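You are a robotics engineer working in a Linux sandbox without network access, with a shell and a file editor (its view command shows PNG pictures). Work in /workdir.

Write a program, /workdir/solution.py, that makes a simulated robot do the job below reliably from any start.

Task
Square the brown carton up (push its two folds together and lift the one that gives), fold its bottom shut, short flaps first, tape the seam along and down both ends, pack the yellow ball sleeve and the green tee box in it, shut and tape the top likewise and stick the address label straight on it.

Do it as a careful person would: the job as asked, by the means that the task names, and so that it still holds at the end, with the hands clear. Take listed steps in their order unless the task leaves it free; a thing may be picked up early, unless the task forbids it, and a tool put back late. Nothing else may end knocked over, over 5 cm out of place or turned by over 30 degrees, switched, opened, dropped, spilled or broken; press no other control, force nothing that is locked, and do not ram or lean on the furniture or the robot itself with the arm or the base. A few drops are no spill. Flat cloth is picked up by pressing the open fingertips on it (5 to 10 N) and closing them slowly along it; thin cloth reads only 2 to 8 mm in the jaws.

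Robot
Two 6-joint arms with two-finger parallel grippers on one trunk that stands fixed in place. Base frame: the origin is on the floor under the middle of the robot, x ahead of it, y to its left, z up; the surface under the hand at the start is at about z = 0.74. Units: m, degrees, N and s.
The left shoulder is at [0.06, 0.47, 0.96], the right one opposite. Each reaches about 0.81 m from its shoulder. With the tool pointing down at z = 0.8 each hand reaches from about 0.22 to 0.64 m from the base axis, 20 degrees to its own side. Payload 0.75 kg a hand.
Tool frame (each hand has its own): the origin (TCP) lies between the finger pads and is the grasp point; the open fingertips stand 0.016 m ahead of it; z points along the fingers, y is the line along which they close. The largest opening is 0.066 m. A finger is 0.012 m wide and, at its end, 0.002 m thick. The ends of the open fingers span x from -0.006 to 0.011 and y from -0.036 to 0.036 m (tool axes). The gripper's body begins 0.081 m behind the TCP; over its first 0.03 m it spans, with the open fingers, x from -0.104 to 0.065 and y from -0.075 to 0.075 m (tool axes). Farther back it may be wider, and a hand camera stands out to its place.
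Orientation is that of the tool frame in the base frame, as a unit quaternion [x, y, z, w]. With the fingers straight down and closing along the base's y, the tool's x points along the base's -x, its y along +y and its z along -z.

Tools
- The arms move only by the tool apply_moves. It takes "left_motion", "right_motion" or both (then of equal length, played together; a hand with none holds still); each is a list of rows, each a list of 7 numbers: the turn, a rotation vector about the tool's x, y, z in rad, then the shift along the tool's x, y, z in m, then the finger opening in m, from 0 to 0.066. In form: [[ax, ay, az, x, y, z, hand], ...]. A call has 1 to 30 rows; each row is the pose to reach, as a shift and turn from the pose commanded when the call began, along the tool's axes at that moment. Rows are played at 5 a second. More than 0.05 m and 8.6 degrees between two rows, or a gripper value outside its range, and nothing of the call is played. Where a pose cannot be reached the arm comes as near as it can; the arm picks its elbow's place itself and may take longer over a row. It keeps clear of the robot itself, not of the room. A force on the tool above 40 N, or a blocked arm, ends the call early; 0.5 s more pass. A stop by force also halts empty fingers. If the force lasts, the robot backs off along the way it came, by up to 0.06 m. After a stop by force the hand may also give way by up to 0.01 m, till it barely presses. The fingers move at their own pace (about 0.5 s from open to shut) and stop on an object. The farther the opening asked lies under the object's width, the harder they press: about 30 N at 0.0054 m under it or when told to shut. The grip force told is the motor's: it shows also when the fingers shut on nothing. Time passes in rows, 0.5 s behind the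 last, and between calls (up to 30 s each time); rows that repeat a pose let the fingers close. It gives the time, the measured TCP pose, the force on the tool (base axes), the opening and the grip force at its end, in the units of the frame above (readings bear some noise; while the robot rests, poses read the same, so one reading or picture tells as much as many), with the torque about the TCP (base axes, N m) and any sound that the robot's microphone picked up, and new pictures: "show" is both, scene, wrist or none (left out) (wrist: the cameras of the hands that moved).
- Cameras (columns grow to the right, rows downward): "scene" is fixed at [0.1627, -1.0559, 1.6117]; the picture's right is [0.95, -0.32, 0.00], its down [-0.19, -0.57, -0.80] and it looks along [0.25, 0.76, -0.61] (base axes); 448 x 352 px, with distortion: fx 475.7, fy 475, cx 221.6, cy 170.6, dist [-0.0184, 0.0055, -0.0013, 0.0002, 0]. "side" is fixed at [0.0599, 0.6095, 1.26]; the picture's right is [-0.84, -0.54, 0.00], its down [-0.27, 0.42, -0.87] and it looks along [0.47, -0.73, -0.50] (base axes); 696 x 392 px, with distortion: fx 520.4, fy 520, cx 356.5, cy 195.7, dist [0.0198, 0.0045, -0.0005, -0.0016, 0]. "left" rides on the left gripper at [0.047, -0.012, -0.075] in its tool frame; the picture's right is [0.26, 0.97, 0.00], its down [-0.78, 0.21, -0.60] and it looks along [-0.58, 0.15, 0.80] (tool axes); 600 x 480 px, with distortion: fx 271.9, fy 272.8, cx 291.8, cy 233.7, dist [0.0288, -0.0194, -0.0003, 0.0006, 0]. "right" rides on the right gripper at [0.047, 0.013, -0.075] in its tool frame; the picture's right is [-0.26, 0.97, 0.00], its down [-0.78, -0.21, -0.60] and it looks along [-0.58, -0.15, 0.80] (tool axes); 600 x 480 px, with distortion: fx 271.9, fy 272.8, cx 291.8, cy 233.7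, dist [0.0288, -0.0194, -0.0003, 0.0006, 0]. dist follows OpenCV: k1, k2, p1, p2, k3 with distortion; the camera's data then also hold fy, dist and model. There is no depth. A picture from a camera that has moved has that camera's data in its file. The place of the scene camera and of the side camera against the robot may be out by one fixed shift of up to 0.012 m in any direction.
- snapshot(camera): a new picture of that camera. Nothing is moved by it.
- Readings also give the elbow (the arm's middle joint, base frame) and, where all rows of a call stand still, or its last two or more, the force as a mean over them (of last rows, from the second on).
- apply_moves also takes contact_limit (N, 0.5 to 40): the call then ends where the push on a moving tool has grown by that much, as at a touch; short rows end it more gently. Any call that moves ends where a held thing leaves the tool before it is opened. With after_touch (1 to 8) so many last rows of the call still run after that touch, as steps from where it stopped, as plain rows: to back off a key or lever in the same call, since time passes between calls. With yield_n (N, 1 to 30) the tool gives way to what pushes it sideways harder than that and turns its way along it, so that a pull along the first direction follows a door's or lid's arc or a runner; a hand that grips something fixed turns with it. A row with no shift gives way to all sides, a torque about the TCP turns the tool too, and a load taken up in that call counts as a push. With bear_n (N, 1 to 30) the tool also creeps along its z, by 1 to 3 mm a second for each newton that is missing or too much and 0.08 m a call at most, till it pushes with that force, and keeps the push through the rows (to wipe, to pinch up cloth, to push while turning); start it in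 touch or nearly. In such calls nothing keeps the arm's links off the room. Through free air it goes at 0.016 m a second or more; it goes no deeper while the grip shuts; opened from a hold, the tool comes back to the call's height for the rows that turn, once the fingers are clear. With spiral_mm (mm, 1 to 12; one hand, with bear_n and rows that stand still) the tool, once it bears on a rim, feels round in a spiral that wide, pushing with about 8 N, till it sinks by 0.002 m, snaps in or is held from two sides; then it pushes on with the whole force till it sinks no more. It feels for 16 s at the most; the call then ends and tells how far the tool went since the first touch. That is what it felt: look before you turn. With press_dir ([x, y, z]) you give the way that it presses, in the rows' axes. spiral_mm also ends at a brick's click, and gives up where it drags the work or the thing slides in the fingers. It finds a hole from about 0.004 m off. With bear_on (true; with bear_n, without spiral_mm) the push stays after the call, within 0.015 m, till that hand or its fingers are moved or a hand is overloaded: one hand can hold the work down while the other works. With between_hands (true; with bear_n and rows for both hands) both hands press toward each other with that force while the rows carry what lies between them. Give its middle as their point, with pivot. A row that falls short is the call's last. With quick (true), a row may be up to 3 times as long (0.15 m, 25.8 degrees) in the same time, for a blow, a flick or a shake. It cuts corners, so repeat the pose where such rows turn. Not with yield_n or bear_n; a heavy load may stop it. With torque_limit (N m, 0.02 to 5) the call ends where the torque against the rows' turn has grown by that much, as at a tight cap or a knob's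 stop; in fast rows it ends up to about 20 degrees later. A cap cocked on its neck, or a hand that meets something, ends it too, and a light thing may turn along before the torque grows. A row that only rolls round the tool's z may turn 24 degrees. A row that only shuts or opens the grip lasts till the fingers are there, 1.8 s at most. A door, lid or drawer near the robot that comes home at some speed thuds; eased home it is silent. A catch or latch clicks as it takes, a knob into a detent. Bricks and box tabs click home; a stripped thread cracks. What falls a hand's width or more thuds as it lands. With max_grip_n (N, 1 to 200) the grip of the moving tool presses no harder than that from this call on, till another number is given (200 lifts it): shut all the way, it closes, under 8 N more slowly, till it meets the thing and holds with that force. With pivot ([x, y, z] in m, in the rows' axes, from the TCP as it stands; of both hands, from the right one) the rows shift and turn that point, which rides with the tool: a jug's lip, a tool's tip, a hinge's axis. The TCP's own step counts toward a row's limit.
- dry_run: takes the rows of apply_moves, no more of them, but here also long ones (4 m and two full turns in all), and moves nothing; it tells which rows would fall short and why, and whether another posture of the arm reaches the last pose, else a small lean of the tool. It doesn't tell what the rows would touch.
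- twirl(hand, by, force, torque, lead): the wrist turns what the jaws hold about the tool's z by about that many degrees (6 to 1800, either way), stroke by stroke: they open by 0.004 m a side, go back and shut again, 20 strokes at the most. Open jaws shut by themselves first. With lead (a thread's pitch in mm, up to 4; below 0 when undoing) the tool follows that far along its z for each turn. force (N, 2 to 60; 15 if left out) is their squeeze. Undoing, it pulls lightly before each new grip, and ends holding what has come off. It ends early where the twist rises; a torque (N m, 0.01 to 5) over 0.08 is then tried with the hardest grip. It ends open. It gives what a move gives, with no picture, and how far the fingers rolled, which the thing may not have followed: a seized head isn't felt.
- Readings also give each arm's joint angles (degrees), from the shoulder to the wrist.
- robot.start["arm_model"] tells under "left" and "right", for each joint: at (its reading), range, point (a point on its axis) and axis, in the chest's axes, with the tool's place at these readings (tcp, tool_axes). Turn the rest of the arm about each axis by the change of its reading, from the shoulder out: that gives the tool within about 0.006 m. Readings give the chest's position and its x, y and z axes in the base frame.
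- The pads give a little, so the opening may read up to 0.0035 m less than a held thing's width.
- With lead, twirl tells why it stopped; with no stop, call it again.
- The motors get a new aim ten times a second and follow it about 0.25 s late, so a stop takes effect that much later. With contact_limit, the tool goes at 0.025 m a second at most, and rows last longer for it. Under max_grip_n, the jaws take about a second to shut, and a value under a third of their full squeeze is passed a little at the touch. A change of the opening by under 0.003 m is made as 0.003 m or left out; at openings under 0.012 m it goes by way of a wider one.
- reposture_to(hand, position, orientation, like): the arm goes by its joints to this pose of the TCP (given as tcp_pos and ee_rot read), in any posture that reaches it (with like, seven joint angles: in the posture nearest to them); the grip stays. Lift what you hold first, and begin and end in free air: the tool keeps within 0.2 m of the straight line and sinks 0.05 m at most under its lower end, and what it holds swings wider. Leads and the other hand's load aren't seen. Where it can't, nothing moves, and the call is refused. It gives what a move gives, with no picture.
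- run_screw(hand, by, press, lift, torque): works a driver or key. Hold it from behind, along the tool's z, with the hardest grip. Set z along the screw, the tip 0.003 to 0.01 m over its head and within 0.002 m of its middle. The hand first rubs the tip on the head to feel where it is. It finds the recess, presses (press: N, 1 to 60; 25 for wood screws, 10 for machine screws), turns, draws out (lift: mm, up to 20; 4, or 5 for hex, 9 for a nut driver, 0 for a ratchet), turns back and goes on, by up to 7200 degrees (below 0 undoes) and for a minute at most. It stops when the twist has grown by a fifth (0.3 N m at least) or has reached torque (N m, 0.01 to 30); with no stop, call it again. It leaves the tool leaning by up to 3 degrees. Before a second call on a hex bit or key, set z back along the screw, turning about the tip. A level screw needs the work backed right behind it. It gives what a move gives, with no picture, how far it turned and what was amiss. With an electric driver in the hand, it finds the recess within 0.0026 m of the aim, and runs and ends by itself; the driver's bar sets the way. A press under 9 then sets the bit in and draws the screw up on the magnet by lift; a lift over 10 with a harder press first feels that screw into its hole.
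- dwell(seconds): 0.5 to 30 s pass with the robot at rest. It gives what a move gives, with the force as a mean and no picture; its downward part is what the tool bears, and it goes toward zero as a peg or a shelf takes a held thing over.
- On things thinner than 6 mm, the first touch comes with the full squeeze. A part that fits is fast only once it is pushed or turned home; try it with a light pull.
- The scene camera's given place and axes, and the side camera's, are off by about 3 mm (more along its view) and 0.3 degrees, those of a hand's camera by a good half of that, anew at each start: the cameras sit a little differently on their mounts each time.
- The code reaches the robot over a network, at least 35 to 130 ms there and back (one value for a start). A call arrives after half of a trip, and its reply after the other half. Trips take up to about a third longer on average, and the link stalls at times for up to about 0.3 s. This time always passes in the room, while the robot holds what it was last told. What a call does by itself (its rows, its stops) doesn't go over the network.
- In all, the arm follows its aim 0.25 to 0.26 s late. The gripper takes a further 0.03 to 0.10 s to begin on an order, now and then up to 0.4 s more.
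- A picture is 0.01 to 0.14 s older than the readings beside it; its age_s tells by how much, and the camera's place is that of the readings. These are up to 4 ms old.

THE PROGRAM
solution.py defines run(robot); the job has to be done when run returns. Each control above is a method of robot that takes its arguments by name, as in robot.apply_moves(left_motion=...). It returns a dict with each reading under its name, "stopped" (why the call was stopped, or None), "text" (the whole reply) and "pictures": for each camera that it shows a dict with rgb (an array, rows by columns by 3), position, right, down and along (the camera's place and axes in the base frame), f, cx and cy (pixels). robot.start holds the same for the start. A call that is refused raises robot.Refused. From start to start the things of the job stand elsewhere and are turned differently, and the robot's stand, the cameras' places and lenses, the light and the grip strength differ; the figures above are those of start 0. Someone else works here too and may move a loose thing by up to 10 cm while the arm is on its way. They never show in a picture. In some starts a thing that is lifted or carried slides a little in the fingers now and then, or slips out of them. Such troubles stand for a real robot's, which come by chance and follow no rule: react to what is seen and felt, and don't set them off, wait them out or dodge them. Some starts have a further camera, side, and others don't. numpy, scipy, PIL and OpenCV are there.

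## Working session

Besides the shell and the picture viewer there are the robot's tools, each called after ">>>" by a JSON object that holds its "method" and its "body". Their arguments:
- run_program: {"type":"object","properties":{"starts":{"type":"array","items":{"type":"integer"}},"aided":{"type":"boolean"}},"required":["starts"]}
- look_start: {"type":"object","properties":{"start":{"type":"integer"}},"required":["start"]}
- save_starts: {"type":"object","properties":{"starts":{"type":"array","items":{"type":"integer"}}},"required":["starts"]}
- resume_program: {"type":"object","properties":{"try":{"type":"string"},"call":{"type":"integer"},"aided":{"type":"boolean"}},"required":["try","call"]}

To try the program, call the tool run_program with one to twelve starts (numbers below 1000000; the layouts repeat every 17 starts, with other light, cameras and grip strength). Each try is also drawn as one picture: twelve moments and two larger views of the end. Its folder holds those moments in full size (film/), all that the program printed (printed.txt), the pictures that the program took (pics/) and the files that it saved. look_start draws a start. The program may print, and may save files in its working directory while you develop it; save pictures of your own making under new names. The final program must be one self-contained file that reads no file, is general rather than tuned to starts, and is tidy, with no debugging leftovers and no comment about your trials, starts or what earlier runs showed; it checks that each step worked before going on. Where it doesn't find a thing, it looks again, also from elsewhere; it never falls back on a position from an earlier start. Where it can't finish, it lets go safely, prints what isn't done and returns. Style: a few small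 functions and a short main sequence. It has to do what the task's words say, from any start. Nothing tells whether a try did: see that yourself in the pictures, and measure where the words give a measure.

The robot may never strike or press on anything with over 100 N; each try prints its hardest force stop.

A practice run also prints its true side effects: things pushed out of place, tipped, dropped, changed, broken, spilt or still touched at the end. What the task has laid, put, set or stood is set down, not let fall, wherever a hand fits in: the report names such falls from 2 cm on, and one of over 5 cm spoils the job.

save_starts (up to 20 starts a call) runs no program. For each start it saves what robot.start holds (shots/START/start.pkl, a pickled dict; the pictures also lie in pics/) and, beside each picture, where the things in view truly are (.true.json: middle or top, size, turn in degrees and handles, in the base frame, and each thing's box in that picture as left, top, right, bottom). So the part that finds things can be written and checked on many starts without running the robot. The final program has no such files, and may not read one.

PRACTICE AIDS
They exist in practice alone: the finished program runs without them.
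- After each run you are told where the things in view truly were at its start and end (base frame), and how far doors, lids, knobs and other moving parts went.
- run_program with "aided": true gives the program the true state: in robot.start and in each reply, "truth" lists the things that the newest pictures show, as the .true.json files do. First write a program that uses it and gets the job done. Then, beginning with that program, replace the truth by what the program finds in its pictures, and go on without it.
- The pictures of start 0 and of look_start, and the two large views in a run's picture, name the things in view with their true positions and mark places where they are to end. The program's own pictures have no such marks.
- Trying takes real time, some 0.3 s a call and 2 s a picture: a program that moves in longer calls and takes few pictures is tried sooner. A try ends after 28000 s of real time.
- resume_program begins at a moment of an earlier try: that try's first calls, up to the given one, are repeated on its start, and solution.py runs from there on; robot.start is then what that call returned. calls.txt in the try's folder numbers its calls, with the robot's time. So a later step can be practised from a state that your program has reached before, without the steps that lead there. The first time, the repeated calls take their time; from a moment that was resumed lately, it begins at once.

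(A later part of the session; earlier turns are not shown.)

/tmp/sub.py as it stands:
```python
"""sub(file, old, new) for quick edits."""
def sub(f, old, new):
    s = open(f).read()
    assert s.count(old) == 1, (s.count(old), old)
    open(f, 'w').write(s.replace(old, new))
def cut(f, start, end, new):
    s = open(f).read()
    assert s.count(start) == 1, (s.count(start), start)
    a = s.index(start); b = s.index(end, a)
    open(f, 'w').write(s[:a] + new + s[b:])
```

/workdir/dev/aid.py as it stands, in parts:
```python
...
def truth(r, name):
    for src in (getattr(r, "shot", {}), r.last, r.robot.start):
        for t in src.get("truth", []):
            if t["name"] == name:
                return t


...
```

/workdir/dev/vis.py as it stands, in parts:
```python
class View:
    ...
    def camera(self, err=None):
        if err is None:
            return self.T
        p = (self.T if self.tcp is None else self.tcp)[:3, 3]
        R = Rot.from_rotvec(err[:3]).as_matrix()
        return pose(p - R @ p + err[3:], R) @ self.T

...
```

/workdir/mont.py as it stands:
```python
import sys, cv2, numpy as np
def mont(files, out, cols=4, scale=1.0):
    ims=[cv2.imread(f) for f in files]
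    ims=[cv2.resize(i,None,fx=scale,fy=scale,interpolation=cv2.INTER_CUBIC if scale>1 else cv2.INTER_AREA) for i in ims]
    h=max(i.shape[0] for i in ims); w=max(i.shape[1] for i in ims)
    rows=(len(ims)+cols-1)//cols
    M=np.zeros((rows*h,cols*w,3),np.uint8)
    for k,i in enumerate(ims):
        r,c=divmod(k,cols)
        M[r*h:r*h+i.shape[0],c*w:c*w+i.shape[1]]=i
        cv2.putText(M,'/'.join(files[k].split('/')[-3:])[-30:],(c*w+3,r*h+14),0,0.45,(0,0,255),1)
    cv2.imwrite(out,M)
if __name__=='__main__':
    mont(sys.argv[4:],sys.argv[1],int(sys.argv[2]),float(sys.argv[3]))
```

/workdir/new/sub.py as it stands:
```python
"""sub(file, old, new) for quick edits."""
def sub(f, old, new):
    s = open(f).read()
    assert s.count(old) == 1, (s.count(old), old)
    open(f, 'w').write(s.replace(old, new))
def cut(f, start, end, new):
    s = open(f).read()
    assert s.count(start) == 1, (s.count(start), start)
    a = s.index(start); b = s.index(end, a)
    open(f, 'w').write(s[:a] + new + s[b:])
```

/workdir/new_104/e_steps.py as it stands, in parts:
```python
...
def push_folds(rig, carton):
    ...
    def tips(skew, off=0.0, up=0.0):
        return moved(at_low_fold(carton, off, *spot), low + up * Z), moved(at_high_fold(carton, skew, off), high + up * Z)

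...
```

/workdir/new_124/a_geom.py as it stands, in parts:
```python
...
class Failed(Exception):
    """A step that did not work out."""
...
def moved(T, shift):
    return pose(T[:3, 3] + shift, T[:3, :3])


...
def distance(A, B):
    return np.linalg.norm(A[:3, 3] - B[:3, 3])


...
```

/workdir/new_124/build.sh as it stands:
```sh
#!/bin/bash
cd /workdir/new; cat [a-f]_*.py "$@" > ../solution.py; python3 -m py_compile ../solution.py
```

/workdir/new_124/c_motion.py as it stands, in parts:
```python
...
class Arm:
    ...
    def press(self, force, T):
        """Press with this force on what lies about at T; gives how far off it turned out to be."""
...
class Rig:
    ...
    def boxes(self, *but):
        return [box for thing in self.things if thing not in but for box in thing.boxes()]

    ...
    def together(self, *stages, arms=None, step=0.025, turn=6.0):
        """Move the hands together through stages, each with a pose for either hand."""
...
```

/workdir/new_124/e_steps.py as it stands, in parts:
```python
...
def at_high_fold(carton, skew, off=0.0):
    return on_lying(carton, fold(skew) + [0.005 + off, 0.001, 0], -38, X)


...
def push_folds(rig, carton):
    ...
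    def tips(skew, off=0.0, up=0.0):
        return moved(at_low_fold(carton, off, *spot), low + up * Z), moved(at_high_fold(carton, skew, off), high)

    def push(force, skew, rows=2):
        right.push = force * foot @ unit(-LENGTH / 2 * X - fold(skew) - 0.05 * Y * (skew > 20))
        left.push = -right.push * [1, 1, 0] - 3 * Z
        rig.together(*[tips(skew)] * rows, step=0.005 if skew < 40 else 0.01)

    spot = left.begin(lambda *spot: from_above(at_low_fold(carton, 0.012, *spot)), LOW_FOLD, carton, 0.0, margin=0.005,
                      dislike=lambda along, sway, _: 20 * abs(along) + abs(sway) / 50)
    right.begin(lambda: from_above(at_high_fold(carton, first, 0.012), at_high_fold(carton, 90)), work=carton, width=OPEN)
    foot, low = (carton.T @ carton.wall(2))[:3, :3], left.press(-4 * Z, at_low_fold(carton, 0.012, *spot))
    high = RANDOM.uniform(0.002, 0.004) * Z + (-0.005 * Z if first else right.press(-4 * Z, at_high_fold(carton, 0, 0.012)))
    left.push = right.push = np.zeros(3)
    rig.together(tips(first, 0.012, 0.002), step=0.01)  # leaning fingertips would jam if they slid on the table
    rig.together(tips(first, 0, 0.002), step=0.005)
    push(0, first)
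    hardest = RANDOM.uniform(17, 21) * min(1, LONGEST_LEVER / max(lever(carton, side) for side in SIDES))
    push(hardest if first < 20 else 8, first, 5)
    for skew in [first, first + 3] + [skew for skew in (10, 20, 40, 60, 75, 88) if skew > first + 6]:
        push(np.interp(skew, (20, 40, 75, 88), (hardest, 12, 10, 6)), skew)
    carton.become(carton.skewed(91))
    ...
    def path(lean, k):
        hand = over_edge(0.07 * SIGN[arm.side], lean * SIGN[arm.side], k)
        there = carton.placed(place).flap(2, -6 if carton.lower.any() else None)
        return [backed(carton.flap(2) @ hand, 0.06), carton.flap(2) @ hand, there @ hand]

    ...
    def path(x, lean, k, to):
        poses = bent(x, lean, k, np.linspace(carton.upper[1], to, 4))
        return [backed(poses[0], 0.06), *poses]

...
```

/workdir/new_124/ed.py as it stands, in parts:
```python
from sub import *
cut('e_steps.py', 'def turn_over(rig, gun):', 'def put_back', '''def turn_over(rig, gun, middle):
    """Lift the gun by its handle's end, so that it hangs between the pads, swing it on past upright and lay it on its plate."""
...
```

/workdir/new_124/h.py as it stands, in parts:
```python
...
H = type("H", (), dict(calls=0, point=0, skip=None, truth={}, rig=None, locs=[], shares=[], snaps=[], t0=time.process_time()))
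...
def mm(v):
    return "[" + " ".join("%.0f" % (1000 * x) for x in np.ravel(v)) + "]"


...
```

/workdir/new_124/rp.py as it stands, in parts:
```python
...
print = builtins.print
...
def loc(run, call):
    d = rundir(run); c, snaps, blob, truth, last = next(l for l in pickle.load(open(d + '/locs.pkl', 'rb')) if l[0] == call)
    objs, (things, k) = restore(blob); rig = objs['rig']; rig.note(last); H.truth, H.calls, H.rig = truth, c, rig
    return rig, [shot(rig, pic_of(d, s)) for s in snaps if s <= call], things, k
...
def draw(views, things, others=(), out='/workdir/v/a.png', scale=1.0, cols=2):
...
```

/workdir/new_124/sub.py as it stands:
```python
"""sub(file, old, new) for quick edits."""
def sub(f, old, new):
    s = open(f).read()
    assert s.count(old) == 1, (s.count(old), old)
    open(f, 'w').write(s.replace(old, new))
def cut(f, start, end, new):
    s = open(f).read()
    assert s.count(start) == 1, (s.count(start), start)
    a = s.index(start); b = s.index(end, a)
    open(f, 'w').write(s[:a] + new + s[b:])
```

```bash
cd /workdir/new; cat > /tmp/e.py <<'EOF'
import sys; sys.path.insert(0, '/workdir/new')
from sub import *
f = 'e_steps.py'
sub(f, "moved(at_high_fold(carton, skew, off), high)", "moved(at_high_fold(carton, skew, off), high + up * Z)")
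sub(f, '''    high = RANDOM.uniform(0.002, 0.004) * Z + (-0.005 * Z if first else right.press(-4 * Z, at_high_fold(carton, 0, 0.012)))
''', '''    high = RANDOM.uniform(-0.001, 0.0005) * Z + (-0.002 * Z if first else right.press(-4 * Z, at_high_fold(carton, 0, 0.012)))
''')
sub(f, '''        rig.together(*[tips(skew)] * rows, step=0.005 if skew < 40 else 0.01)
''', '''        rig.together(*[tips(skew)] * rows, step=0.005 if skew < 40 else 0.01)
        if skew < 15 and distance(left.tcp, right.tcp) < distance(*tips(skew)) - 0.03:
            raise Failed("the fingertips slid over a fold")
''')
EOF
python3 /tmp/e.py; cd ..; d=runs/124_start107/pics; ls $d | grep png | grep -E '^7(1[0-9]|2[0-9])' | tr '\n' ' '; python3 mont.py /tmp/m.png 2 0.9 $d/713_scene.png $d/716_side.png $d/714_right.png $d/725_right.png; sed -n '/^def rolling/,/^def squeezing(/p' new/e_steps.py
```

```text
716_scene.png 717_left.png 718_side.png 724_scene.png 725_right.png 726_left.png 727_side.png def rolling(rig, x, z, lean=0.0, pry=0.0):
    """The tool's pose with the gun upright and its roller x along the seam and z above the carton's top."""
    R = rot(Y, lean) @ axes(Y, x=-Z)
    T = pose(np.array([x, 0, TOP + z]) - R @ ROLLER, R) @ inv(rig.right.in_hand)
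    return rig.carton.T @ swung(T, rot(Y, -pry))


WALL, TAPE_START, TAPE_END = -LENGTH / 2 - CARD - ROLLER_RADIUS, -0.048, 0.03


def upend(rig, carton):
    """Turn the gun upright beside the carton, low and well over the table, so that it stays on it should it slip."""
    hand = partial(rolling, rig)
    R, y = hand(WALL, 0)[:3, :3], hand(WALL, 0)[1, 3]
    spots = [(pose(p, R),) for z in (0.305, 0.35, 0.41) for p in grid(rig.near_edge + np.arange(0.1, 0.3, 0.05), (y - 0.12, y - 0.17), TABLE + z)]
    onward = [hand(WALL, TAPE_START, 8), hand(WALL, TAPE_START, 8, 18), hand(WALL, 0.012), hand(TAPE_END, 0.012), hand(TAPE_END, 0.11, -25)]
    return rig.right.begin(lambda T: [T, *onward], spots, carton, look=False, dislike=lambda T: 2 * (T[2, 3] - T[0, 3]) + T[1, 3])[0]


def roll_up(rig, carton):
    """Stick the tape's end on the right wall and roll it up to the wall's edge."""
    arm, hand = rig.right, partial(rolling, rig)
    arm.move(hand(WALL - 0.04, 0.02))
    rig.locate(carton, rig.gun)
    if angle(arm.in_hand, TIPPED) > 16:
        raise Failed("the gun has turned in the fingers")
    arm.move(hand(WALL - 0.04, 0.02), hand(WALL - 0.02, TAPE_START, 8))
    arm.push = 4 * carton.T[:3, 0]
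    for pry in range(8, 24, 3):
        arm.move(hand(WALL, TAPE_START, 8, pry), step=0.005)
        if rig.heard("rip"):
            break
    arm.move(hand(WALL, TAPE_START, 8, pry + 2), hand(WALL, 0.002, 8, pry + 2), step=0.003)
    arm.push = np.zeros(3)
    arm.move(hand(WALL - 0.003, 0.004, 8), hand(WALL, 0.026, 4), step=0.005)


def roll_along(rig, carton):
    """Roll the tape on along the seam to beyond its middle, and cut it."""
    arm, hand = rig.right, partial(rolling, rig)
    rig.locate(carton, rig.gun)
    arm.move(hand(WALL + 0.024, 0.024), hand(WALL + 0.024, 0.016), step=0.005)
    offset = arm.press(-9 * Z, hand(WALL + 0.024, ROLLER_RADIUS))
    arm.move(moved(hand(TAPE_END, ROLLER_RADIUS), offset), step=0.008)
    arm.push = np.zeros(3)
    arm.move(hand(TAPE_END, 0.04), hand(TAPE_END, 0.11, -25), step=0.01)
    rig.locate(carton, rig.gun)
    arm.move(hand(WALL - 0.07, 0.06))


ON_SEAM = grid(np.arange(-0.1, 0.015, 0.005), (-0.01, 0.01), TOP + 0.001)
ON_WALL = np.array([[-LENGTH / 2 - CARD - 0.001, y, TOP - down] for y in (-0.01, 0.01) for down in np.arange(0.005, 0.04, 0.004)])


def taped(rig, carton, points):
    return rig.redder(*at(carton.T, [points, points * [1, 4.5, 1]])) > 0.85


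def tape_strip(rig, gun):
    """Lay a strip from the right wall to beyond the seam's middle, while the left hand holds the flaps down."""
    take_gun(rig, gun)
    rig.left.press(-16 * Z, rig.left.aim)
    spot = upend(rig, rig.carton)
    roll_up(rig, rig.carton)
    roll_along(rig, rig.carton)
    rig.right.move(spot)
    try:
        attempt(put_back, rig, gun, arms=[rig.right])
    except Failed as why:
        print(f"The tape gun is not back at its place, as {why}.")
    rig.right.watch(rig.carton)
    if not (taped(rig, rig.carton, ON_SEAM) and taped(rig, rig.carton, ON_WALL)):
        raise Failed("the tape has gaps")


def squeezing(way, hold, *grip):[ WARN:0@0.009] global loadsave.cpp:275 findDecoder imread_('runs/124_start107/pics/713_scene.png'): can't open/read file: check file path/integrity
[ WARN:0@0.009] global loadsave.cpp:275 findDecoder imread_('runs/124_start107/pics/716_side.png'): can't open/read file: check file path/integrity
[ WARN:0@0.009] global loadsave.cpp:275 findDecoder imread_('runs/124_start107/pics/714_right.png'): can't open/read file: check file path/integrity
Traceback (most recent call last):
  File "/workdir/mont.py", line 14, in <module>
    mont(sys.argv[4:],sys.argv[1],int(sys.argv[2]),float(sys.argv[3]))
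    ~~~~^^^^^^^^^^^^^^^^^^^^^^^^^^^^^^^^^^^^^^^^^^^^^^^^^^^^^^^^^^^^^^
  File "/workdir/mont.py", line 4, in mont
    ims=[cv2.resize(i,None,fx=scale,fy=scale,interpolation=cv2.INTER_CUBIC if scale>1 else cv2.INTER_AREA) for i in ims]
         ~~~~~~~~~~^^^^^^^^^^^^^^^^^^^^^^^^^^^^^^^^^^^^^^^^^^^^^^^^^^^^^^^^^^^^^^^^^^^^^^^^^^^^^^^^^^^^^^^
cv2.error: OpenCV(4.12.0) /io/opencv/modules/imgproc/src/resize.cpp:4208: error: (-215:Assertion failed) !ssize.empty() in function 'resize'
```

View /tmp/m.png

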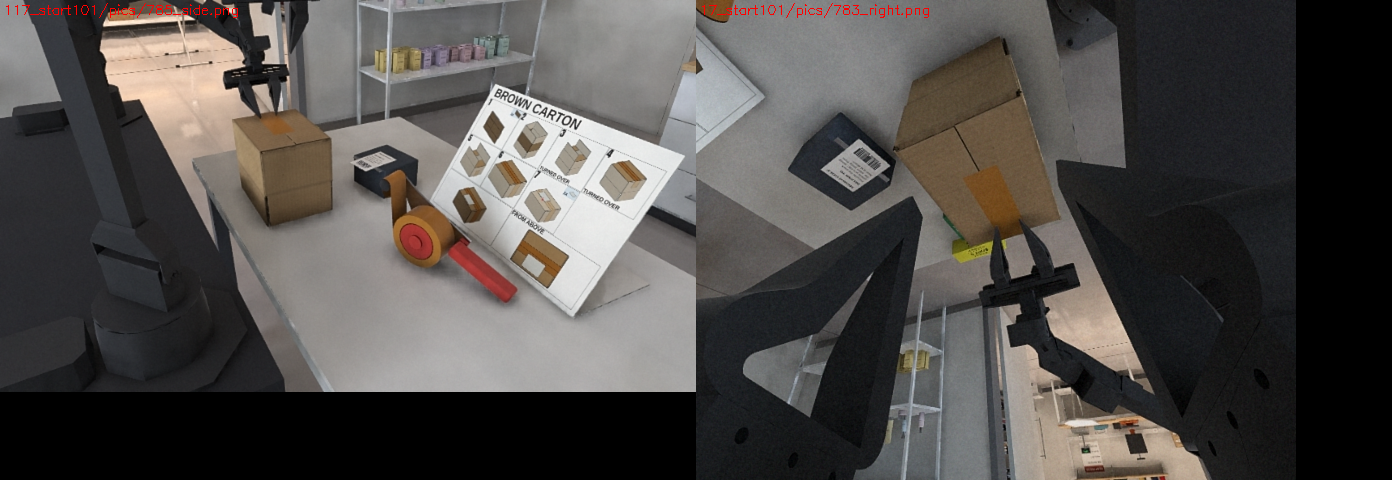

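```bash
cd /workdir; d=runs/124_start107/pics; python3 mont.py /tmp/m.png 3 0.8 $d/724_scene.png $d/727_side.png $d/725_right.png; cat new/b_vision.py; cat new/rp.py
```

```text
# ---------------------------------------------------------------- vision

def sample(image, pixels):
    pixels = np.asarray(pixels, np.float32)
    rows = pixels.reshape(-1, pixels.shape[-2], 2)
    values = cv2.remap(image, rows[..., 0], rows[..., 1], cv2.INTER_LINEAR)
    return values.reshape(pixels.shape[:-1] + image.shape[2:])


class Camera:
    """A lens, its pose (on the tool, if an arm carries it) and the tint in which it shows the table."""

    def __init__(self, name, picture, mount, arm):
        self.name, self.mount, self.arm, self.white = name, mount, arm, np.zeros(3)
        self.size = np.shape(picture["rgb"])[:2]
        self.K = np.array([[picture["f"], 0, picture["cx"]], [0, picture.get("fy", picture["f"]), picture["cy"]], Z])
        self.dist = np.array(picture.get("dist", np.zeros(5)), float)

    def pixels(self, points):
        x, y = np.moveaxis(points[..., :2] / np.maximum(points[..., 2:], 0.002), -1, 0)
        k1, k2, p1, p2, _ = self.dist
        r2 = np.minimum(x * x + y * y, 2.2)
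        scale = 1 + k1 * r2 + k2 * r2 * r2 + 2 * (p1 * np.clip(y, -2, 2) + p2 * np.clip(x, -2, 2))
        pixels = np.stack([x * scale + p2 * r2, y * scale + p1 * r2], -1) * np.diag(self.K)[:2] + self.K[:2, 2]
        return np.where(points[..., 2:] > 0, pixels, -1e4)

    def rays(self, pixels):
        flat = cv2.undistortPoints(np.asarray(pixels, float).reshape(-1, 1, 2), self.K, self.dist)[:, 0]
        return unit(np.column_stack([flat, np.ones(len(flat))]))


class View:
    """What a camera sees from the pose T; `free` is where no part of the robot is in the picture."""

    def __init__(self, camera, T):
        self.camera, self.T, self.free = camera, T, np.ones(camera.size, np.uint8)

    def without(self, boxes):
        """A copy in which these boxes, and a margin round them, are not free."""
        other, free = copy.copy(self), np.ones_like(self.free)
        for box in boxes:
            points = at(inv(self.T), corners([box]))
            if points[:, 2].max() > 0.005:
                points[:, 2] = np.maximum(points[:, 2], 0.005)
                cv2.fillConvexPoly(free, cv2.convexHull(self.camera.pixels(points).astype(np.int32)), 0)
        other.free = self.free & cv2.erode(free, np.ones((9, 9), np.uint8))
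        return other

    def develop(self, picture):
        """Take in the picture. A tint is the logarithm of red over green, green over blue and brightness."""
        self.rgb = np.asarray(picture["rgb"])
        logs = np.log(cv2.GaussianBlur(self.rgb.astype(np.float32), (0, 0), 0.9) + 6)
        self.tint = (logs @ [[1, 0, 1 / 3], [-1, 1, 1 / 3], [0, -1, 1 / 3]] - self.camera.white).astype(np.float32)
        return self

    def posed(self, T):
        other = copy.copy(self)
        other.T = T
        return other

    def project(self, points):
        return self.camera.pixels(at(inv(self.T), points))

    def sees(self, points):
        return sample(self.free, self.project(points)) > 0

    def hits(self, boxes, pixels):
        return first_hit(boxes, self.T[:3, 3], self.camera.rays(pixels) @ self.T[:3, :3].T)

    def likeness(self, colour):
        """From 1 where the picture has this colour to -1 where it has another; 0 where the robot is."""
        unlike = (((self.tint - colour.tint) / colour.spread) ** 2).sum(-1)
        return ((2 / (1 + unlike ** 2) - 1) * self.free).astype(np.float32)


class Colour:
    """A tint, how much it may vary, and the mix of tints that best sets it off from what is around."""

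    def __init__(self, tint, spread, contrast):
        self.tint, self.spread, self.contrast = np.array([tint, spread, contrast], np.float32)


def solve(misses, x, spread, scale):
    """One least squares step that plays down misses beyond `scale`; x is expected within `spread` of zero."""
    free = np.flatnonzero(spread)
    miss = misses(x)
    slopes = np.column_stack([(misses(x + 1e-3 * spread * u) - miss) / 1e-3 for u in np.eye(len(x))[free]])
    weighed = slopes.T * 0.05 / (1 + (miss / scale) ** 2) ** 2
    step = np.zeros(len(x))
    step[free] = np.linalg.solve(weighed @ slopes + np.eye(len(free)), weighed @ miss + x[free] / spread[free])
    return x - spread * step


class Matches:
    """The features that two of the views share: for each, the two views' indices and its ray in either camera."""

    def __init__(self, views):
        sift, features, found = cv2.SIFT_create(contrastThreshold=0.02), [], []
        for index, view in enumerate(views):
            points, looks = sift.detectAndCompute(cv2.cvtColor(view.rgb, cv2.COLOR_RGB2GRAY), view.free)
            if len(points) > 1:
                features.append((index, view.camera.rays([p.pt for p in points]), np.float32(unit(np.sqrt(looks)))))
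        for (i, rays_i, looks_i), (j, rays_j, looks_j) in combinations(features, 2):
            unlike = 1 - looks_i @ looks_j.T
            best, (first, second) = unlike.argmin(1), np.partition(unlike, 1, axis=1)[:, :2].T
            sure = np.flatnonzero((unlike.argmin(0)[best] == np.arange(len(best))) & (first < 0.64 * second))
            found.append((np.tile([i, j], (len(sure), 1)), np.stack([rays_i[sure], rays_j[best[sure]]], 1)))
        self.pairs, self.rays = map(np.concatenate, zip(*found))

    def lines(self, views):
        """The first camera's place, the way to the second one, and the two rays in the room."""
        T = np.array([view.T for view in views])[self.pairs]
        return T[:, 0, :3, 3], T[:, 1, :3, 3] - T[:, 0, :3, 3], *np.einsum("nkij,nkj->kni", T[..., :3, :3], self.rays)

    def misses(self, views):
        """By about how many pixels the two rays miss each other."""
        _, base, a, b = self.lines(views)
        across_a, across_b = np.cross(base, a), np.cross(base, b)
        return 270 * (across_a * b).sum(1) / np.sqrt((across_a ** 2 + across_b ** 2).sum(1) + 1e-12)

    def places(self, views):
        origin, base, a, b = self.lines(views)
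        normal = np.cross(a, b)
        depth = (np.cross(base, b) * normal).sum(1) / ((normal ** 2).sum(1) + 1e-12)
        good = (np.abs(self.misses(views)) < 1) & (depth > 0) & (np.linalg.norm(normal, axis=1) > 0.1)
        return (origin + depth[:, None] * a)[good]


def scatter(boxes, count):
    """Points spread through the boxes, more of them in the larger ones."""
    area = np.array([np.sort(half)[1:].prod() for _, half in boxes])
    return place(boxes, RANDOM.choice(len(boxes), count, p=area / area.sum()), RANDOM.uniform(-1, 1, (count, 3)))


def search(views, patches, centre, spread):
    """The slide and turn, of about `spread` at most, that bring patches, each a colour and boxes, to where they are seen."""
    clues = [(scatter(boxes, 80 // len(patches)) - centre, [cv2.GaussianBlur(view.likeness(colour), (0, 0), 2) for view in views])
             for colour, boxes in patches]
    tries = RANDOM.uniform(-1, 1, (int(400 + 3e4 * spread[0] * spread[1]), 3)) * spread
    tries[0] = 0
    for blur in 0.8 ** np.arange(12):
        score = 0
        for points, images in clues:
            flat = (points @ [1, 1j, 0]) * np.exp(1j * tries[:, 2:]) + tries[:, :2] @ [[1], [1j]]
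            placed = centre + np.stack(np.broadcast_arrays(flat.real, flat.imag, points[:, 2]), -1)
            score += sum(sample(image, view.project(placed)).mean(1) for view, image in zip(views, images))
        best = tries[np.argsort(-score)[:20]]
        tries = np.vstack([best, np.repeat(best, 20, 0) + RANDOM.normal(size=(400, 3)) * blur * [0.02, 0.02, spread[2] / 3]])
    return pose(centre + np.r_[best[0, :2], 0], turned(best[0, 2] * Z)) @ pose(-centre)


def edge_points(boxes, spacing=0.006):
    """Points along the boxes' edges, as `place` takes them, and each one's direction."""
    owner, local, along = [], [], []
    for (index, (_, half)), k in product(enumerate(boxes), range(3)):
        n = int(2 * half[k] / spacing)
        for a, b in product((1, -1), repeat=2) if n > 1 else ():
            local += [np.roll([(2 * np.arange(n) + 1) / n - 1, [a] * n, [b] * n], k, axis=0).T]
            owner, along = owner + [index] * n, along + [np.eye(3)[k]] * n
    return np.array(owner), np.vstack(local), np.array(along)


def outline(view, thing, others):
    """The edge points that lie on a thing's outline in a view, with their pixels and outward directions."""
    boxes = thing.looks()
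    owner, local, along = edge_points(boxes)
    points = place(boxes, owner, local)
    pixels = view.project(points)
    out = unit((view.project(place(boxes, owner, local + 0.01 * along)) - pixels + 1e-9) @ [[0, -1], [1, 0]])
    ahead, behind = (np.isfinite(view.hits(boxes, pixels + k * out)) for k in (0.4, -0.4))
    out[ahead] *= -1
    keep = (ahead != behind) & np.isinf(view.hits(boxes + carried(thing.T, thing.vague), pixels + 4 * out)) & view.sees(points)
    keep &= first_hit(others, view.T[:3, 3], points - view.T[:3, 3]) > 1
    return owner[keep], local[keep], pixels[keep], out[keep]


def seek_edges(view, colour, pixels, out, reach):
    """From each pixel, the place along its direction where the colour ends, and whether there is one."""
    offsets = np.arange(-reach - 2, reach + 3)
    lines, across = pixels[:, None] + offsets[:, None] * out[:, None], out[:, None, ::-1] * [1, -1]
    values = sum(sample(view.tint, lines + k * across) for k in (-1.5, 0, 1.5)) @ colour.contrast / 3
    free = sample(view.free, lines) > 0
    fall = (values[:, :-2] - values[:, 2:]) * (free[:, :-2] & free[:, 2:])
    before, here, after = fall[:, :-2], fall[:, 1:-1], fall[:, 2:]
    merit = (np.minimum(here, 0.2) + 0.3 * here) * np.exp(-0.5 * (offsets[2:-2] / reach) ** 2)
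    best = np.arange(len(pixels)), np.argmax(merit * (here >= np.maximum(before, after)), 1)
    fine = np.clip(0.5 * (after - before)[best] / np.maximum((2 * here - before - after)[best], 1e-6), -0.5, 0.5)
    return pixels + (offsets[2:-2][best[1]] + fine)[:, None] * out, here[best] > 0.07


def fit(scene, x, spread, others, reaches=(20, 14, 10, 6, 4, 3), more=lambda views: []):
    """Find x so that scene(x), views and things, has the outlines that are seen; gives x and the share that fits."""
    for reach in reaches:
        (views, things), edges, count = scene(x), [], 0
        for (i, view), (k, thing) in product(enumerate(views), enumerate(things)):
            hiding = others + [box for other in things if other is not thing for box in other.boxes()]
            owner, local, pixels, out = outline(view, thing, hiding)
            if len(owner):
                found, clear = seek_edges(view, thing.colour, pixels, out, reach)
                edges.append((i, k, owner[clear], local[clear], found[clear], out[clear]))
                count += len(owner)

        def misses(x):
            views, things = scene(x)
            boxes = [thing.looks() for thing in things]
            return np.concatenate([more(views)] + [((views[i].project(place(boxes[k], owner, local)) - found) * out).sum(1)
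                                                   for i, k, owner, local, found, out in edges])

        for _ in range(2):
            x = solve(misses, x, spread, max(1.5, reach / 3))
    return x, (np.abs(misses(x)) < 2.5).sum() / max(count, 30)
"""Replay helpers: loc(run, call) gives the rig before that locate and its views."""
import glob, pickle, os, json, builtins
os.makedirs('/tmp/rp', exist_ok=True); os.chdir('/tmp/rp')
for f in sorted(glob.glob('/workdir/new/[a-f]_*.py')) + ['/workdir/new/h.py']: exec(compile(open(f).read(), f, 'exec'))
print = builtins.print
def rundir(run): return glob.glob(f'/workdir/runs/{run}*')[0]
def pic_of(d, call):
    """The picture that call number `call` returned."""
    calls = [l.split() for l in open(d + '/calls.txt')]; snaps = [int(c[0]) for c in calls if c[-1] == 'snapshot']
    fs = sorted([f for f in glob.glob(d + '/pics/*.png') if '/000_' not in f], key=lambda f: int(os.path.basename(f).split('_')[0]))
    return fs[snaps.index(call) - len(snaps)]
def loc(run, call):
    d = rundir(run); c, snaps, blob, truth, last = next(l for l in pickle.load(open(d + '/locs.pkl', 'rb')) if l[0] == call)
    objs, (things, k) = restore(blob); rig = objs['rig']; rig.note(last); H.truth, H.calls, H.rig = truth, c, rig
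    return rig, [shot(rig, pic_of(d, s)) for s in snaps if s <= call], things, k
def shot(rig, f):
    cam = next(c for c in rig.cameras if f.endswith('_' + c.name + '.png'))
    if cam.arm:
        j = json.load(open(f[:-3] + 'json')); T = pose(j['position'], axes(j['along'], x=j['right'])) @ inv(cam.mount)
        q = min(cam.arm.nominal.solutions(T), key=lambda q: np.abs(q - cam.arm.q).sum(), default=cam.arm.q)
        if np.abs(q - cam.arm.q).max() > 0.1: rig.last = dict(rig.last, **{cam.name + '_joint angles': np.insert(np.degrees(q), 2, 0)})
    return rig.view(cam).develop({'rgb': cv2.imread(f)[..., ::-1].copy()})
def draw(views, things, others=(), out='/workdir/v/a.png', scale=1.0, cols=2):
    ims = []
    for v in views:
        im = v.rgb.copy(); im[v.free == 0] //= 2
        for t in things:
            hiding = list(others) + [b for o in things if o is not t for b in o.boxes()]
            owner, local, px, out_ = outline(v, t, hiding)
            if len(owner):
                found, clear = seek_edges(v, t.colour, px, out_, 3); good = clear & (np.abs(((found - px) * out_).sum(1)) < 2.5)
                for p, g in zip(px, good): cv2.circle(im, tuple(np.int32(p)), 1, (0, 255, 0) if g else (255, 0, 255), -1)
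        im = cv2.resize(im, None, fx=scale, fy=scale); pad = np.zeros((int(480 * scale), int(700 * scale), 3), np.uint8); pad[:im.shape[0], :im.shape[1]] = im; ims.append(pad)
    ims += [0 * ims[0]] * (-len(ims) % cols)
    cv2.imwrite(out, np.vstack([np.hstack(ims[k:k + cols]) for k in range(0, len(ims), cols)])[..., ::-1])
```

View /tmp/m.png

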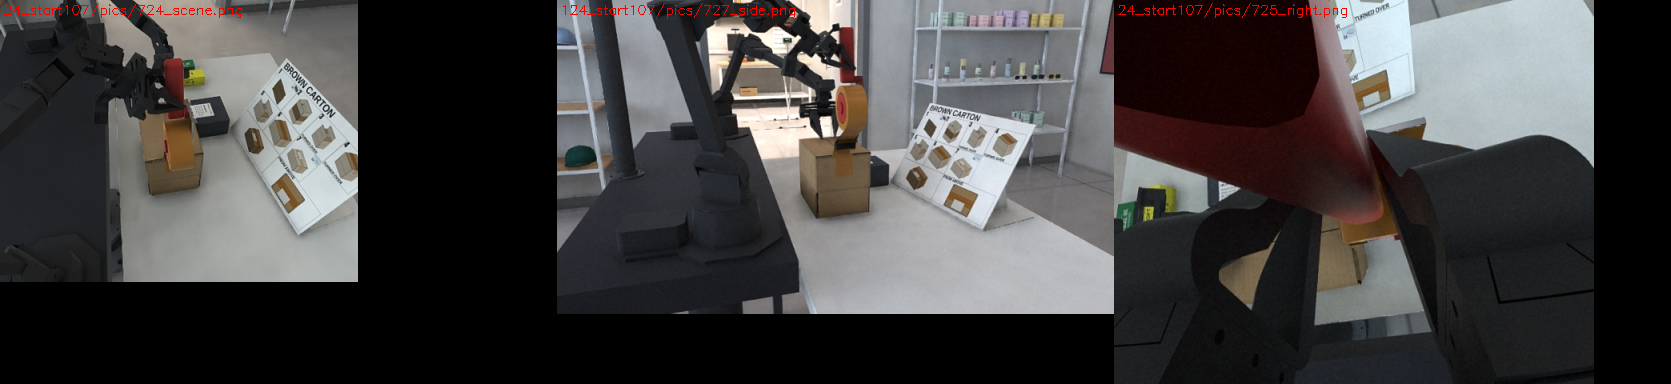

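```bash
cd /workdir/new; mkdir -p ../v; cat > t1.py <<'EOF'
exec(open('/workdir/new/rp.py').read())
rig, views, things, k = loc('124_start107', 744)
print(H.truth['red tape gun'])
for c in (710, 716, 721, 727, 733):
    r, v, t, k = loc('124_start107', c); print(c, mm(t[0].T[:3, 3]), k['reach'])
rig, views, things, k = loc('124_start107', 754)
draw([v for v in views if v.camera.name != 'left'], things, rig.boxes(*things))
EOF
python3 t1.py
```

```text
{'name': 'red tape gun', 'centre': [0.409, -0.452, 0.827], 'size': [0.307, 0.125, 0.058], 'yaw': 133.0, 'tilt': 90, 'foot_top_z': [0.671, 0.983], 'handles': [[0.443, -0.487, 0.908]], 'call': 744}
710 [434 -418 769] (0.12, 0.12, 0.8)
716 [434 -418 769] (0.3, 0.3, 3.141592653589793)
721 [434 -418 769] (0.3, 0.3, 3.141592653589793)
727 [350 -400 769] (0.21, 0.21, 3.141592653589793)
733 [550 -400 769] (0.21, 0.21, 3.141592653589793)
```

View /workdir/v/a.png

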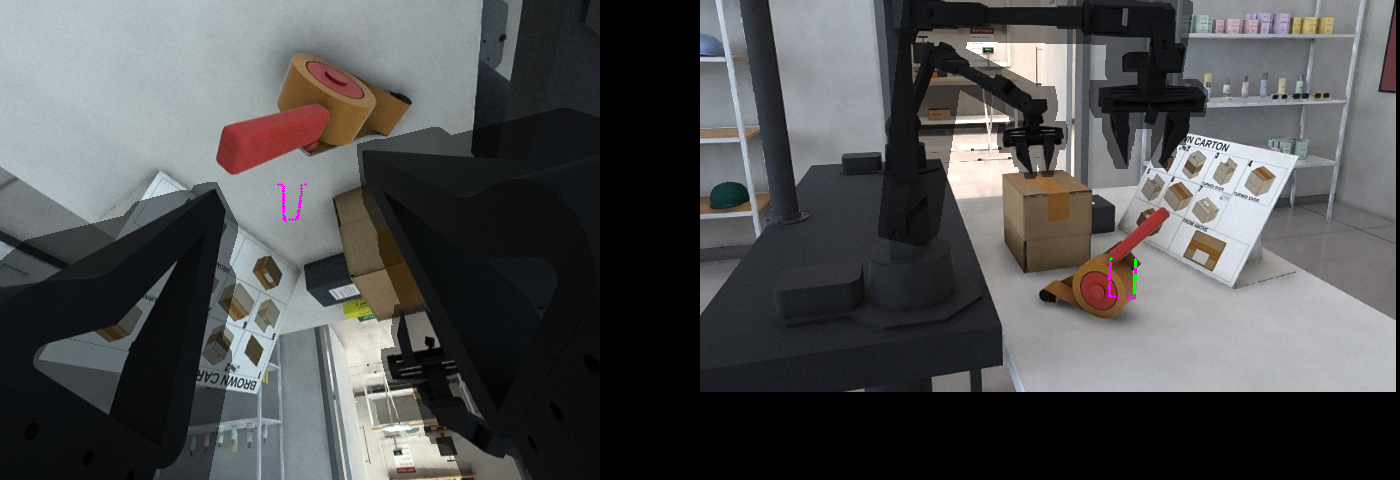

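```bash
cd /workdir; W=150 ./lg.sh 124_start117 '== 5' | head -14; grep -h 'stand_up/carry cost' runs/11[47]_*/log.txt runs/124_*/log.txt | sed -E 's/ +/ /g' | cut -d' ' -f5- | tr '\n' ';'; echo; cd new; sed -n '/^class Cuboid/,/^class Gun/p; /^def label_feeder/,/^def refine/p' d_things.py; sed -n '/^def picking/,/^def on_label/p' e_steps.py; sed -n '/^def first_hit/,/^$/p; /    def postures/,/^$/p; /    def strain/,/^$/p' a_geom.py; grep -n '^LOWEST\|^HIGHEST' a_geom.py
```

```text
--- 124_start117
== 5 stand_up #596 t=785 cpu=173
 why: 8 of 20 options have postures
 why: 0.14 (35 -65 1) body -15 front carton -15
 why: 0.15 (35 -65 -1) body -8 front carton -15
 #599 REFUSED reposture_to it found no way there; nothing moved
 #608 see stand_up/carry 0.91 d=1 [421 -89] 97 sk 79 err [4 0 0] -1 w79
 r stand_up/carry cost 2.73 (35 -50 -1) [ 40 0 154 151 46 -50]
 #611 grasp r stand_up/carry w=14.3 f=20
Beginning a step anew, as the right hand missed its hold.
 #624 see 0.92 d=11 [424 -82] 98 sk 77 err [4 1 0] 0 w76
 why: 8 of 20 options have postures
 why: 0.11 (35 -65 1) body -15 front carton -15
 why: 0.12 (35 -65 -1) body -8 front carton -15
1.08 (22 -20 1) [ 98 11 140 -101 64 65];0.91 (22 -20 1) [ 86 16 130 -99 57 61];1.22 (22 -20 1) [ 81 9 141 -119 52 70];1.11 (22 -20 1) [ 90 16 129 -95 63 58];1.05 (22 -10 1) [100 7 143 -75 70 59];1.04 (22 -10 1) [ 87 7 144 -110 56 67];1.76 (22 -35 1) [ 89 23 119 -92 64 63];2.17 (22 -35 1) [ 73 8 149 -137 54 85];0.95 (22 -20 1) [ 83 7 145 -116 54 76];0.95 (22 -20 1) [ 86 7 146 -116 56 75];2.46 (22 -35 1) [ 72 7 150 -138 54 86];0.91 (22 -20 1) [ 89 16 130 -98 62 59];1.31 (22 -10 1) [109 1 153 -84 69 70];0.95 (22 -20 1) [ 86 6 147 -116 56 74];0.90 (22 -20 1) [ 91 17 127 -97 61 63];1.02 (22 -10 1) [102 23 116 -75 80 51];0.95 (22 -20 1) [ 85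 6 146 -112 55 72];0.92 (22 -20 1) [ 84 14 134 -105 54 64];0.92 (22 -20 1) [ 87 13 135 -105 59 62];1.18 (22 -10 1) [107 2 151 -85 69 68];1.03 (22 -10 1) [ 99 10 138 -74 70 58];2.73 (35 -50 -1) [ 40 0 154 151 46 -50];2.59 (35 -50 -1) [ 40 2 153 151 46 -50];2.49 (35 -50 -1) [ 40 3 152 150 46 -49];2.08 (22 -20 1) [ 78 9 144 -118 54 71];0.95 (22 -20 1) [ 83 6 146 -120 53 77];
class Cuboid(Thing):
    def __init__(self, name, colour, *size):
        super().__init__(name, colour, [(np.eye(4), np.array(size) / 2)])

    def guises(self):
        return [self.placed(self.T, bright=[(T, half[[0, 2, 1]]) for T, half in self.bright])]


class Gun(Thing):
def label_feeder():
    """Its frame is that of the label on it, with x from the label's free end to its far end."""
    body, back = (block([x, -0.059, -0.075], [0.095, 0.059, -0.001]) for x in (-0.013, 0.05))
    sides = [block([-0.013, k * 0.033, -0.04], [0.05, k * 0.059, -0.001]) for k in (1, -1)]
    return Thing("label feeder", WHITE, [(np.eye(4), LABEL / 2)], [body], [(SLATE, [back]), (SLATE, sides)])


def refine(views, things, others, slack):
def picking(thing, along, lean, turn_by, depth=0.016):
    """The path to one of the goods, with the jaws over its long sides."""
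    (_, half), = thing.bright
    tip = np.array([along * (half[0] - 0.016), 0, half[2] - depth])
    return from_above(thing.T @ pose(R=rot(Z, turn_by)) @ tool(tip, tilt(X, lean), x=-X))


def pick(arm, thing, grips):
    """Take one of the goods by the best of these grips, and lift it."""
    above, taken = picking(thing, *arm.begin(partial(picking, thing), grips, thing, OPEN,
                                             dislike=lambda along, lean, *_: abs(lean) / 200 + abs(along) / 2))
    across = 2 * thing.bright[0][1][1]
    arm.grasp(taken, 15, across - 0.006, across + 0.002)
    arm.take(thing)
    arm.move(above, step=0.015)


def unfit(rig, thing, T):
    """How badly this place suits one of the goods while the carton is worked on."""
    boxes = carried(T, thing.parts())
    (x, y, _), reach = corners(boxes).T, np.linalg.norm((T[:3, 3] - SHOULDER["left"])[:2])
    return (lacking(gap(boxes, rig.work_room), 0.02) ** 0.5 + 2 * lacking(gap(boxes, rig.boxes(thing)), 0.04)
            + lacking(gap(boxes, carton_room(rig.packing_place)), 0.08)
            + lacking(min(x.min() - rig.near_edge, rig.left_end - y.max()), 0.012)
            + lacking(min(0.62 - reach, reach - 0.34), 0.05) ** 0.5)


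PARKING = list(product((-0.5, 0, 0.5), range(-45, 46, 15), (0, 180), (0.02,)))


def effort(arm, thing, grips=PARKING):
    return arm.choose(partial(picking, thing), grips, thing)[0]


def park(rig, thing):
    """Move one of the goods out of the way; where the left hand cannot reach it, the right one passes it on."""
    places = [(pose(p, rot(Z, a)),) for a in range(0, 360, 45)
              for p in grid(np.arange(0.25, 0.64, 0.03), np.arange(-0.02, 0.5, 0.03), thing.T[2, 3])]
    for arm in rig.arms[::-1] if effort(rig.left, thing) > effort(rig.right, thing) + 2 else [rig.left]:
        if unfit(rig, thing, thing.T) > 0.3:
            pick(arm, thing, PARKING)
            _, place, _ = arm.choose(lambda T: from_above(T @ inv(arm.in_hand)), places,
                                     dislike=lambda T: 4 * unfit(rig, thing, T) + np.abs(T[:2, 3] - [0.5, 0.4]) @ [1, 3])
            put_down(arm, *place or [arm.origin])
            rig.locate(thing)
            if arm is rig.right:
                arm.watch(rig.carton)
    if unfit(rig, thing, thing.T) > 1.5:
        raise Failed(f"the {thing.name} is still in the way")


def is_in(carton, thing):
    return np.all(np.abs(at(inv(carton.T), thing.T[:3, 3])) < np.array([LENGTH, WIDTH, HEIGHT]) / 2)


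def pack(rig, thing, along, roll, incline):
    """Lay one of the goods across the carton's floor. The hand only fits in leaning, with its fingers near the far wall."""
    arm, carton, floor = rig.left, rig.carton, 0.0055 - HEIGHT / 2

    def inside(x, height, yaw=0.0, rolled=0.0):
        R = rot(Z, yaw) @ rot(Y, -rolled)
        return carton.T @ tool(rot(Z, yaw) @ [0, -0.052, 0] + [x, 0, floor + height], R @ tilt(-Y, 32), x=R @ Y)

    def path(yaw):
        return [inside(0, 0.25, yaw), inside(0, 0.175, yaw), inside(0, 0.165), inside(along, 0.1, 0, roll), inside(along, 0.05, 0, roll)]

    def above_floor():
        return at(inv(carton.T), corners(thing.boxes()))[:, 2].min() - floor

    if is_in(carton, thing):
        return
    grips = [(1, 32 - incline, a) for a in (0, 180)]
    if effort(arm, thing, grips) > 3:
        park(rig, thing)
    pick(arm, thing, grips)
    yaw, = arm.begin(path, [(50,), (-50,)], carton, boxes=arm.obstacles(carton))
    if strayed(rig, thing) > 0.012:
        raise Failed(f"the {thing.name} has slid in the fingers")
    arm.move(*path(yaw), step=0.015)
    for limit in (7, 12):
        if above_floor() > 0.008:
            arm.shift(-(above_floor() + 0.005) * Z, contact_limit=limit)
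    arm.leave(pose(thing.T[:3, 3], axes(Z, x=thing.T[:3, 0])), carton.T[2, 3] + floor)
    arm.jaws(arm.width + 0.011)
    arm.move(inside(along, 0.1, 0, roll), inside(0, 0.15), backed(inside(0, 0.15), 0.08), step=0.015)
    rig.locate(thing, carton, reach=(0.04, 0.03, 0.4))
    if not is_in(carton, thing):
        raise Failed(f"the {thing.name} is not in the carton")


def fill(rig, carton):
    attempt(hold, rig, carton, rig.left, rig.packing_place)
    rig.left.let_go()
    attempt(pack, rig, rig.sleeve, 0.039, 9, 3)
    attempt(pack, rig, rig.tees, -0.023, 0, 12)
    rig.things = [carton, rig.feeder, rig.gun]


# ---------------------------------------------------------------- the label

PINCHED = (0.015 - LABEL[0] / 2) * X


def on_label(sway, k):
def first_hit(boxes, origin, rays):
    """How far along each ray the nearest of the boxes lies; inf where there is none."""
    nearest = np.full(len(rays), np.inf)
    for T, half in boxes:
        start, way = at(inv(T), origin), rays @ T[:3, :3] + 1e-12
        a, b = (-half - start) / way, (half - start) / way
        enter, leave = np.minimum(a, b).max(1), np.maximum(a, b).min(1)
        nearest = np.where((0 < enter) & (enter < leave), np.minimum(nearest, enter), nearest)
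    return nearest

    def postures(self, path):
        """The ways in which the arm can follow a path: how awkward each is, and its joint readings."""
        if not all(map(self.solutions, path)):
            return
        poses = steps(path[0], path, 0.025, 10)
        for qs in filter(None, [self.follow(first, poses) for first in self.solutions(path[0])]):
            room = np.minimum(qs - LOWEST, HIGHEST - qs).min(0) - [0, 0, 0.2, 0, 0, 0]
            tight = np.maximum(0.35 - np.r_[room, np.abs(qs)[:, 4].min()], 0)
            if room.min() > 0.1:
                yield 20 * tight @ tight + 0.03 * np.abs(qs)[:, [3, 5]].max(0).sum(), qs

175:LOWEST, HIGHEST = np.radians([[-175, -104, 2, -175, -105, -175], [175, 70, 178, 175, 126, 175]])
```

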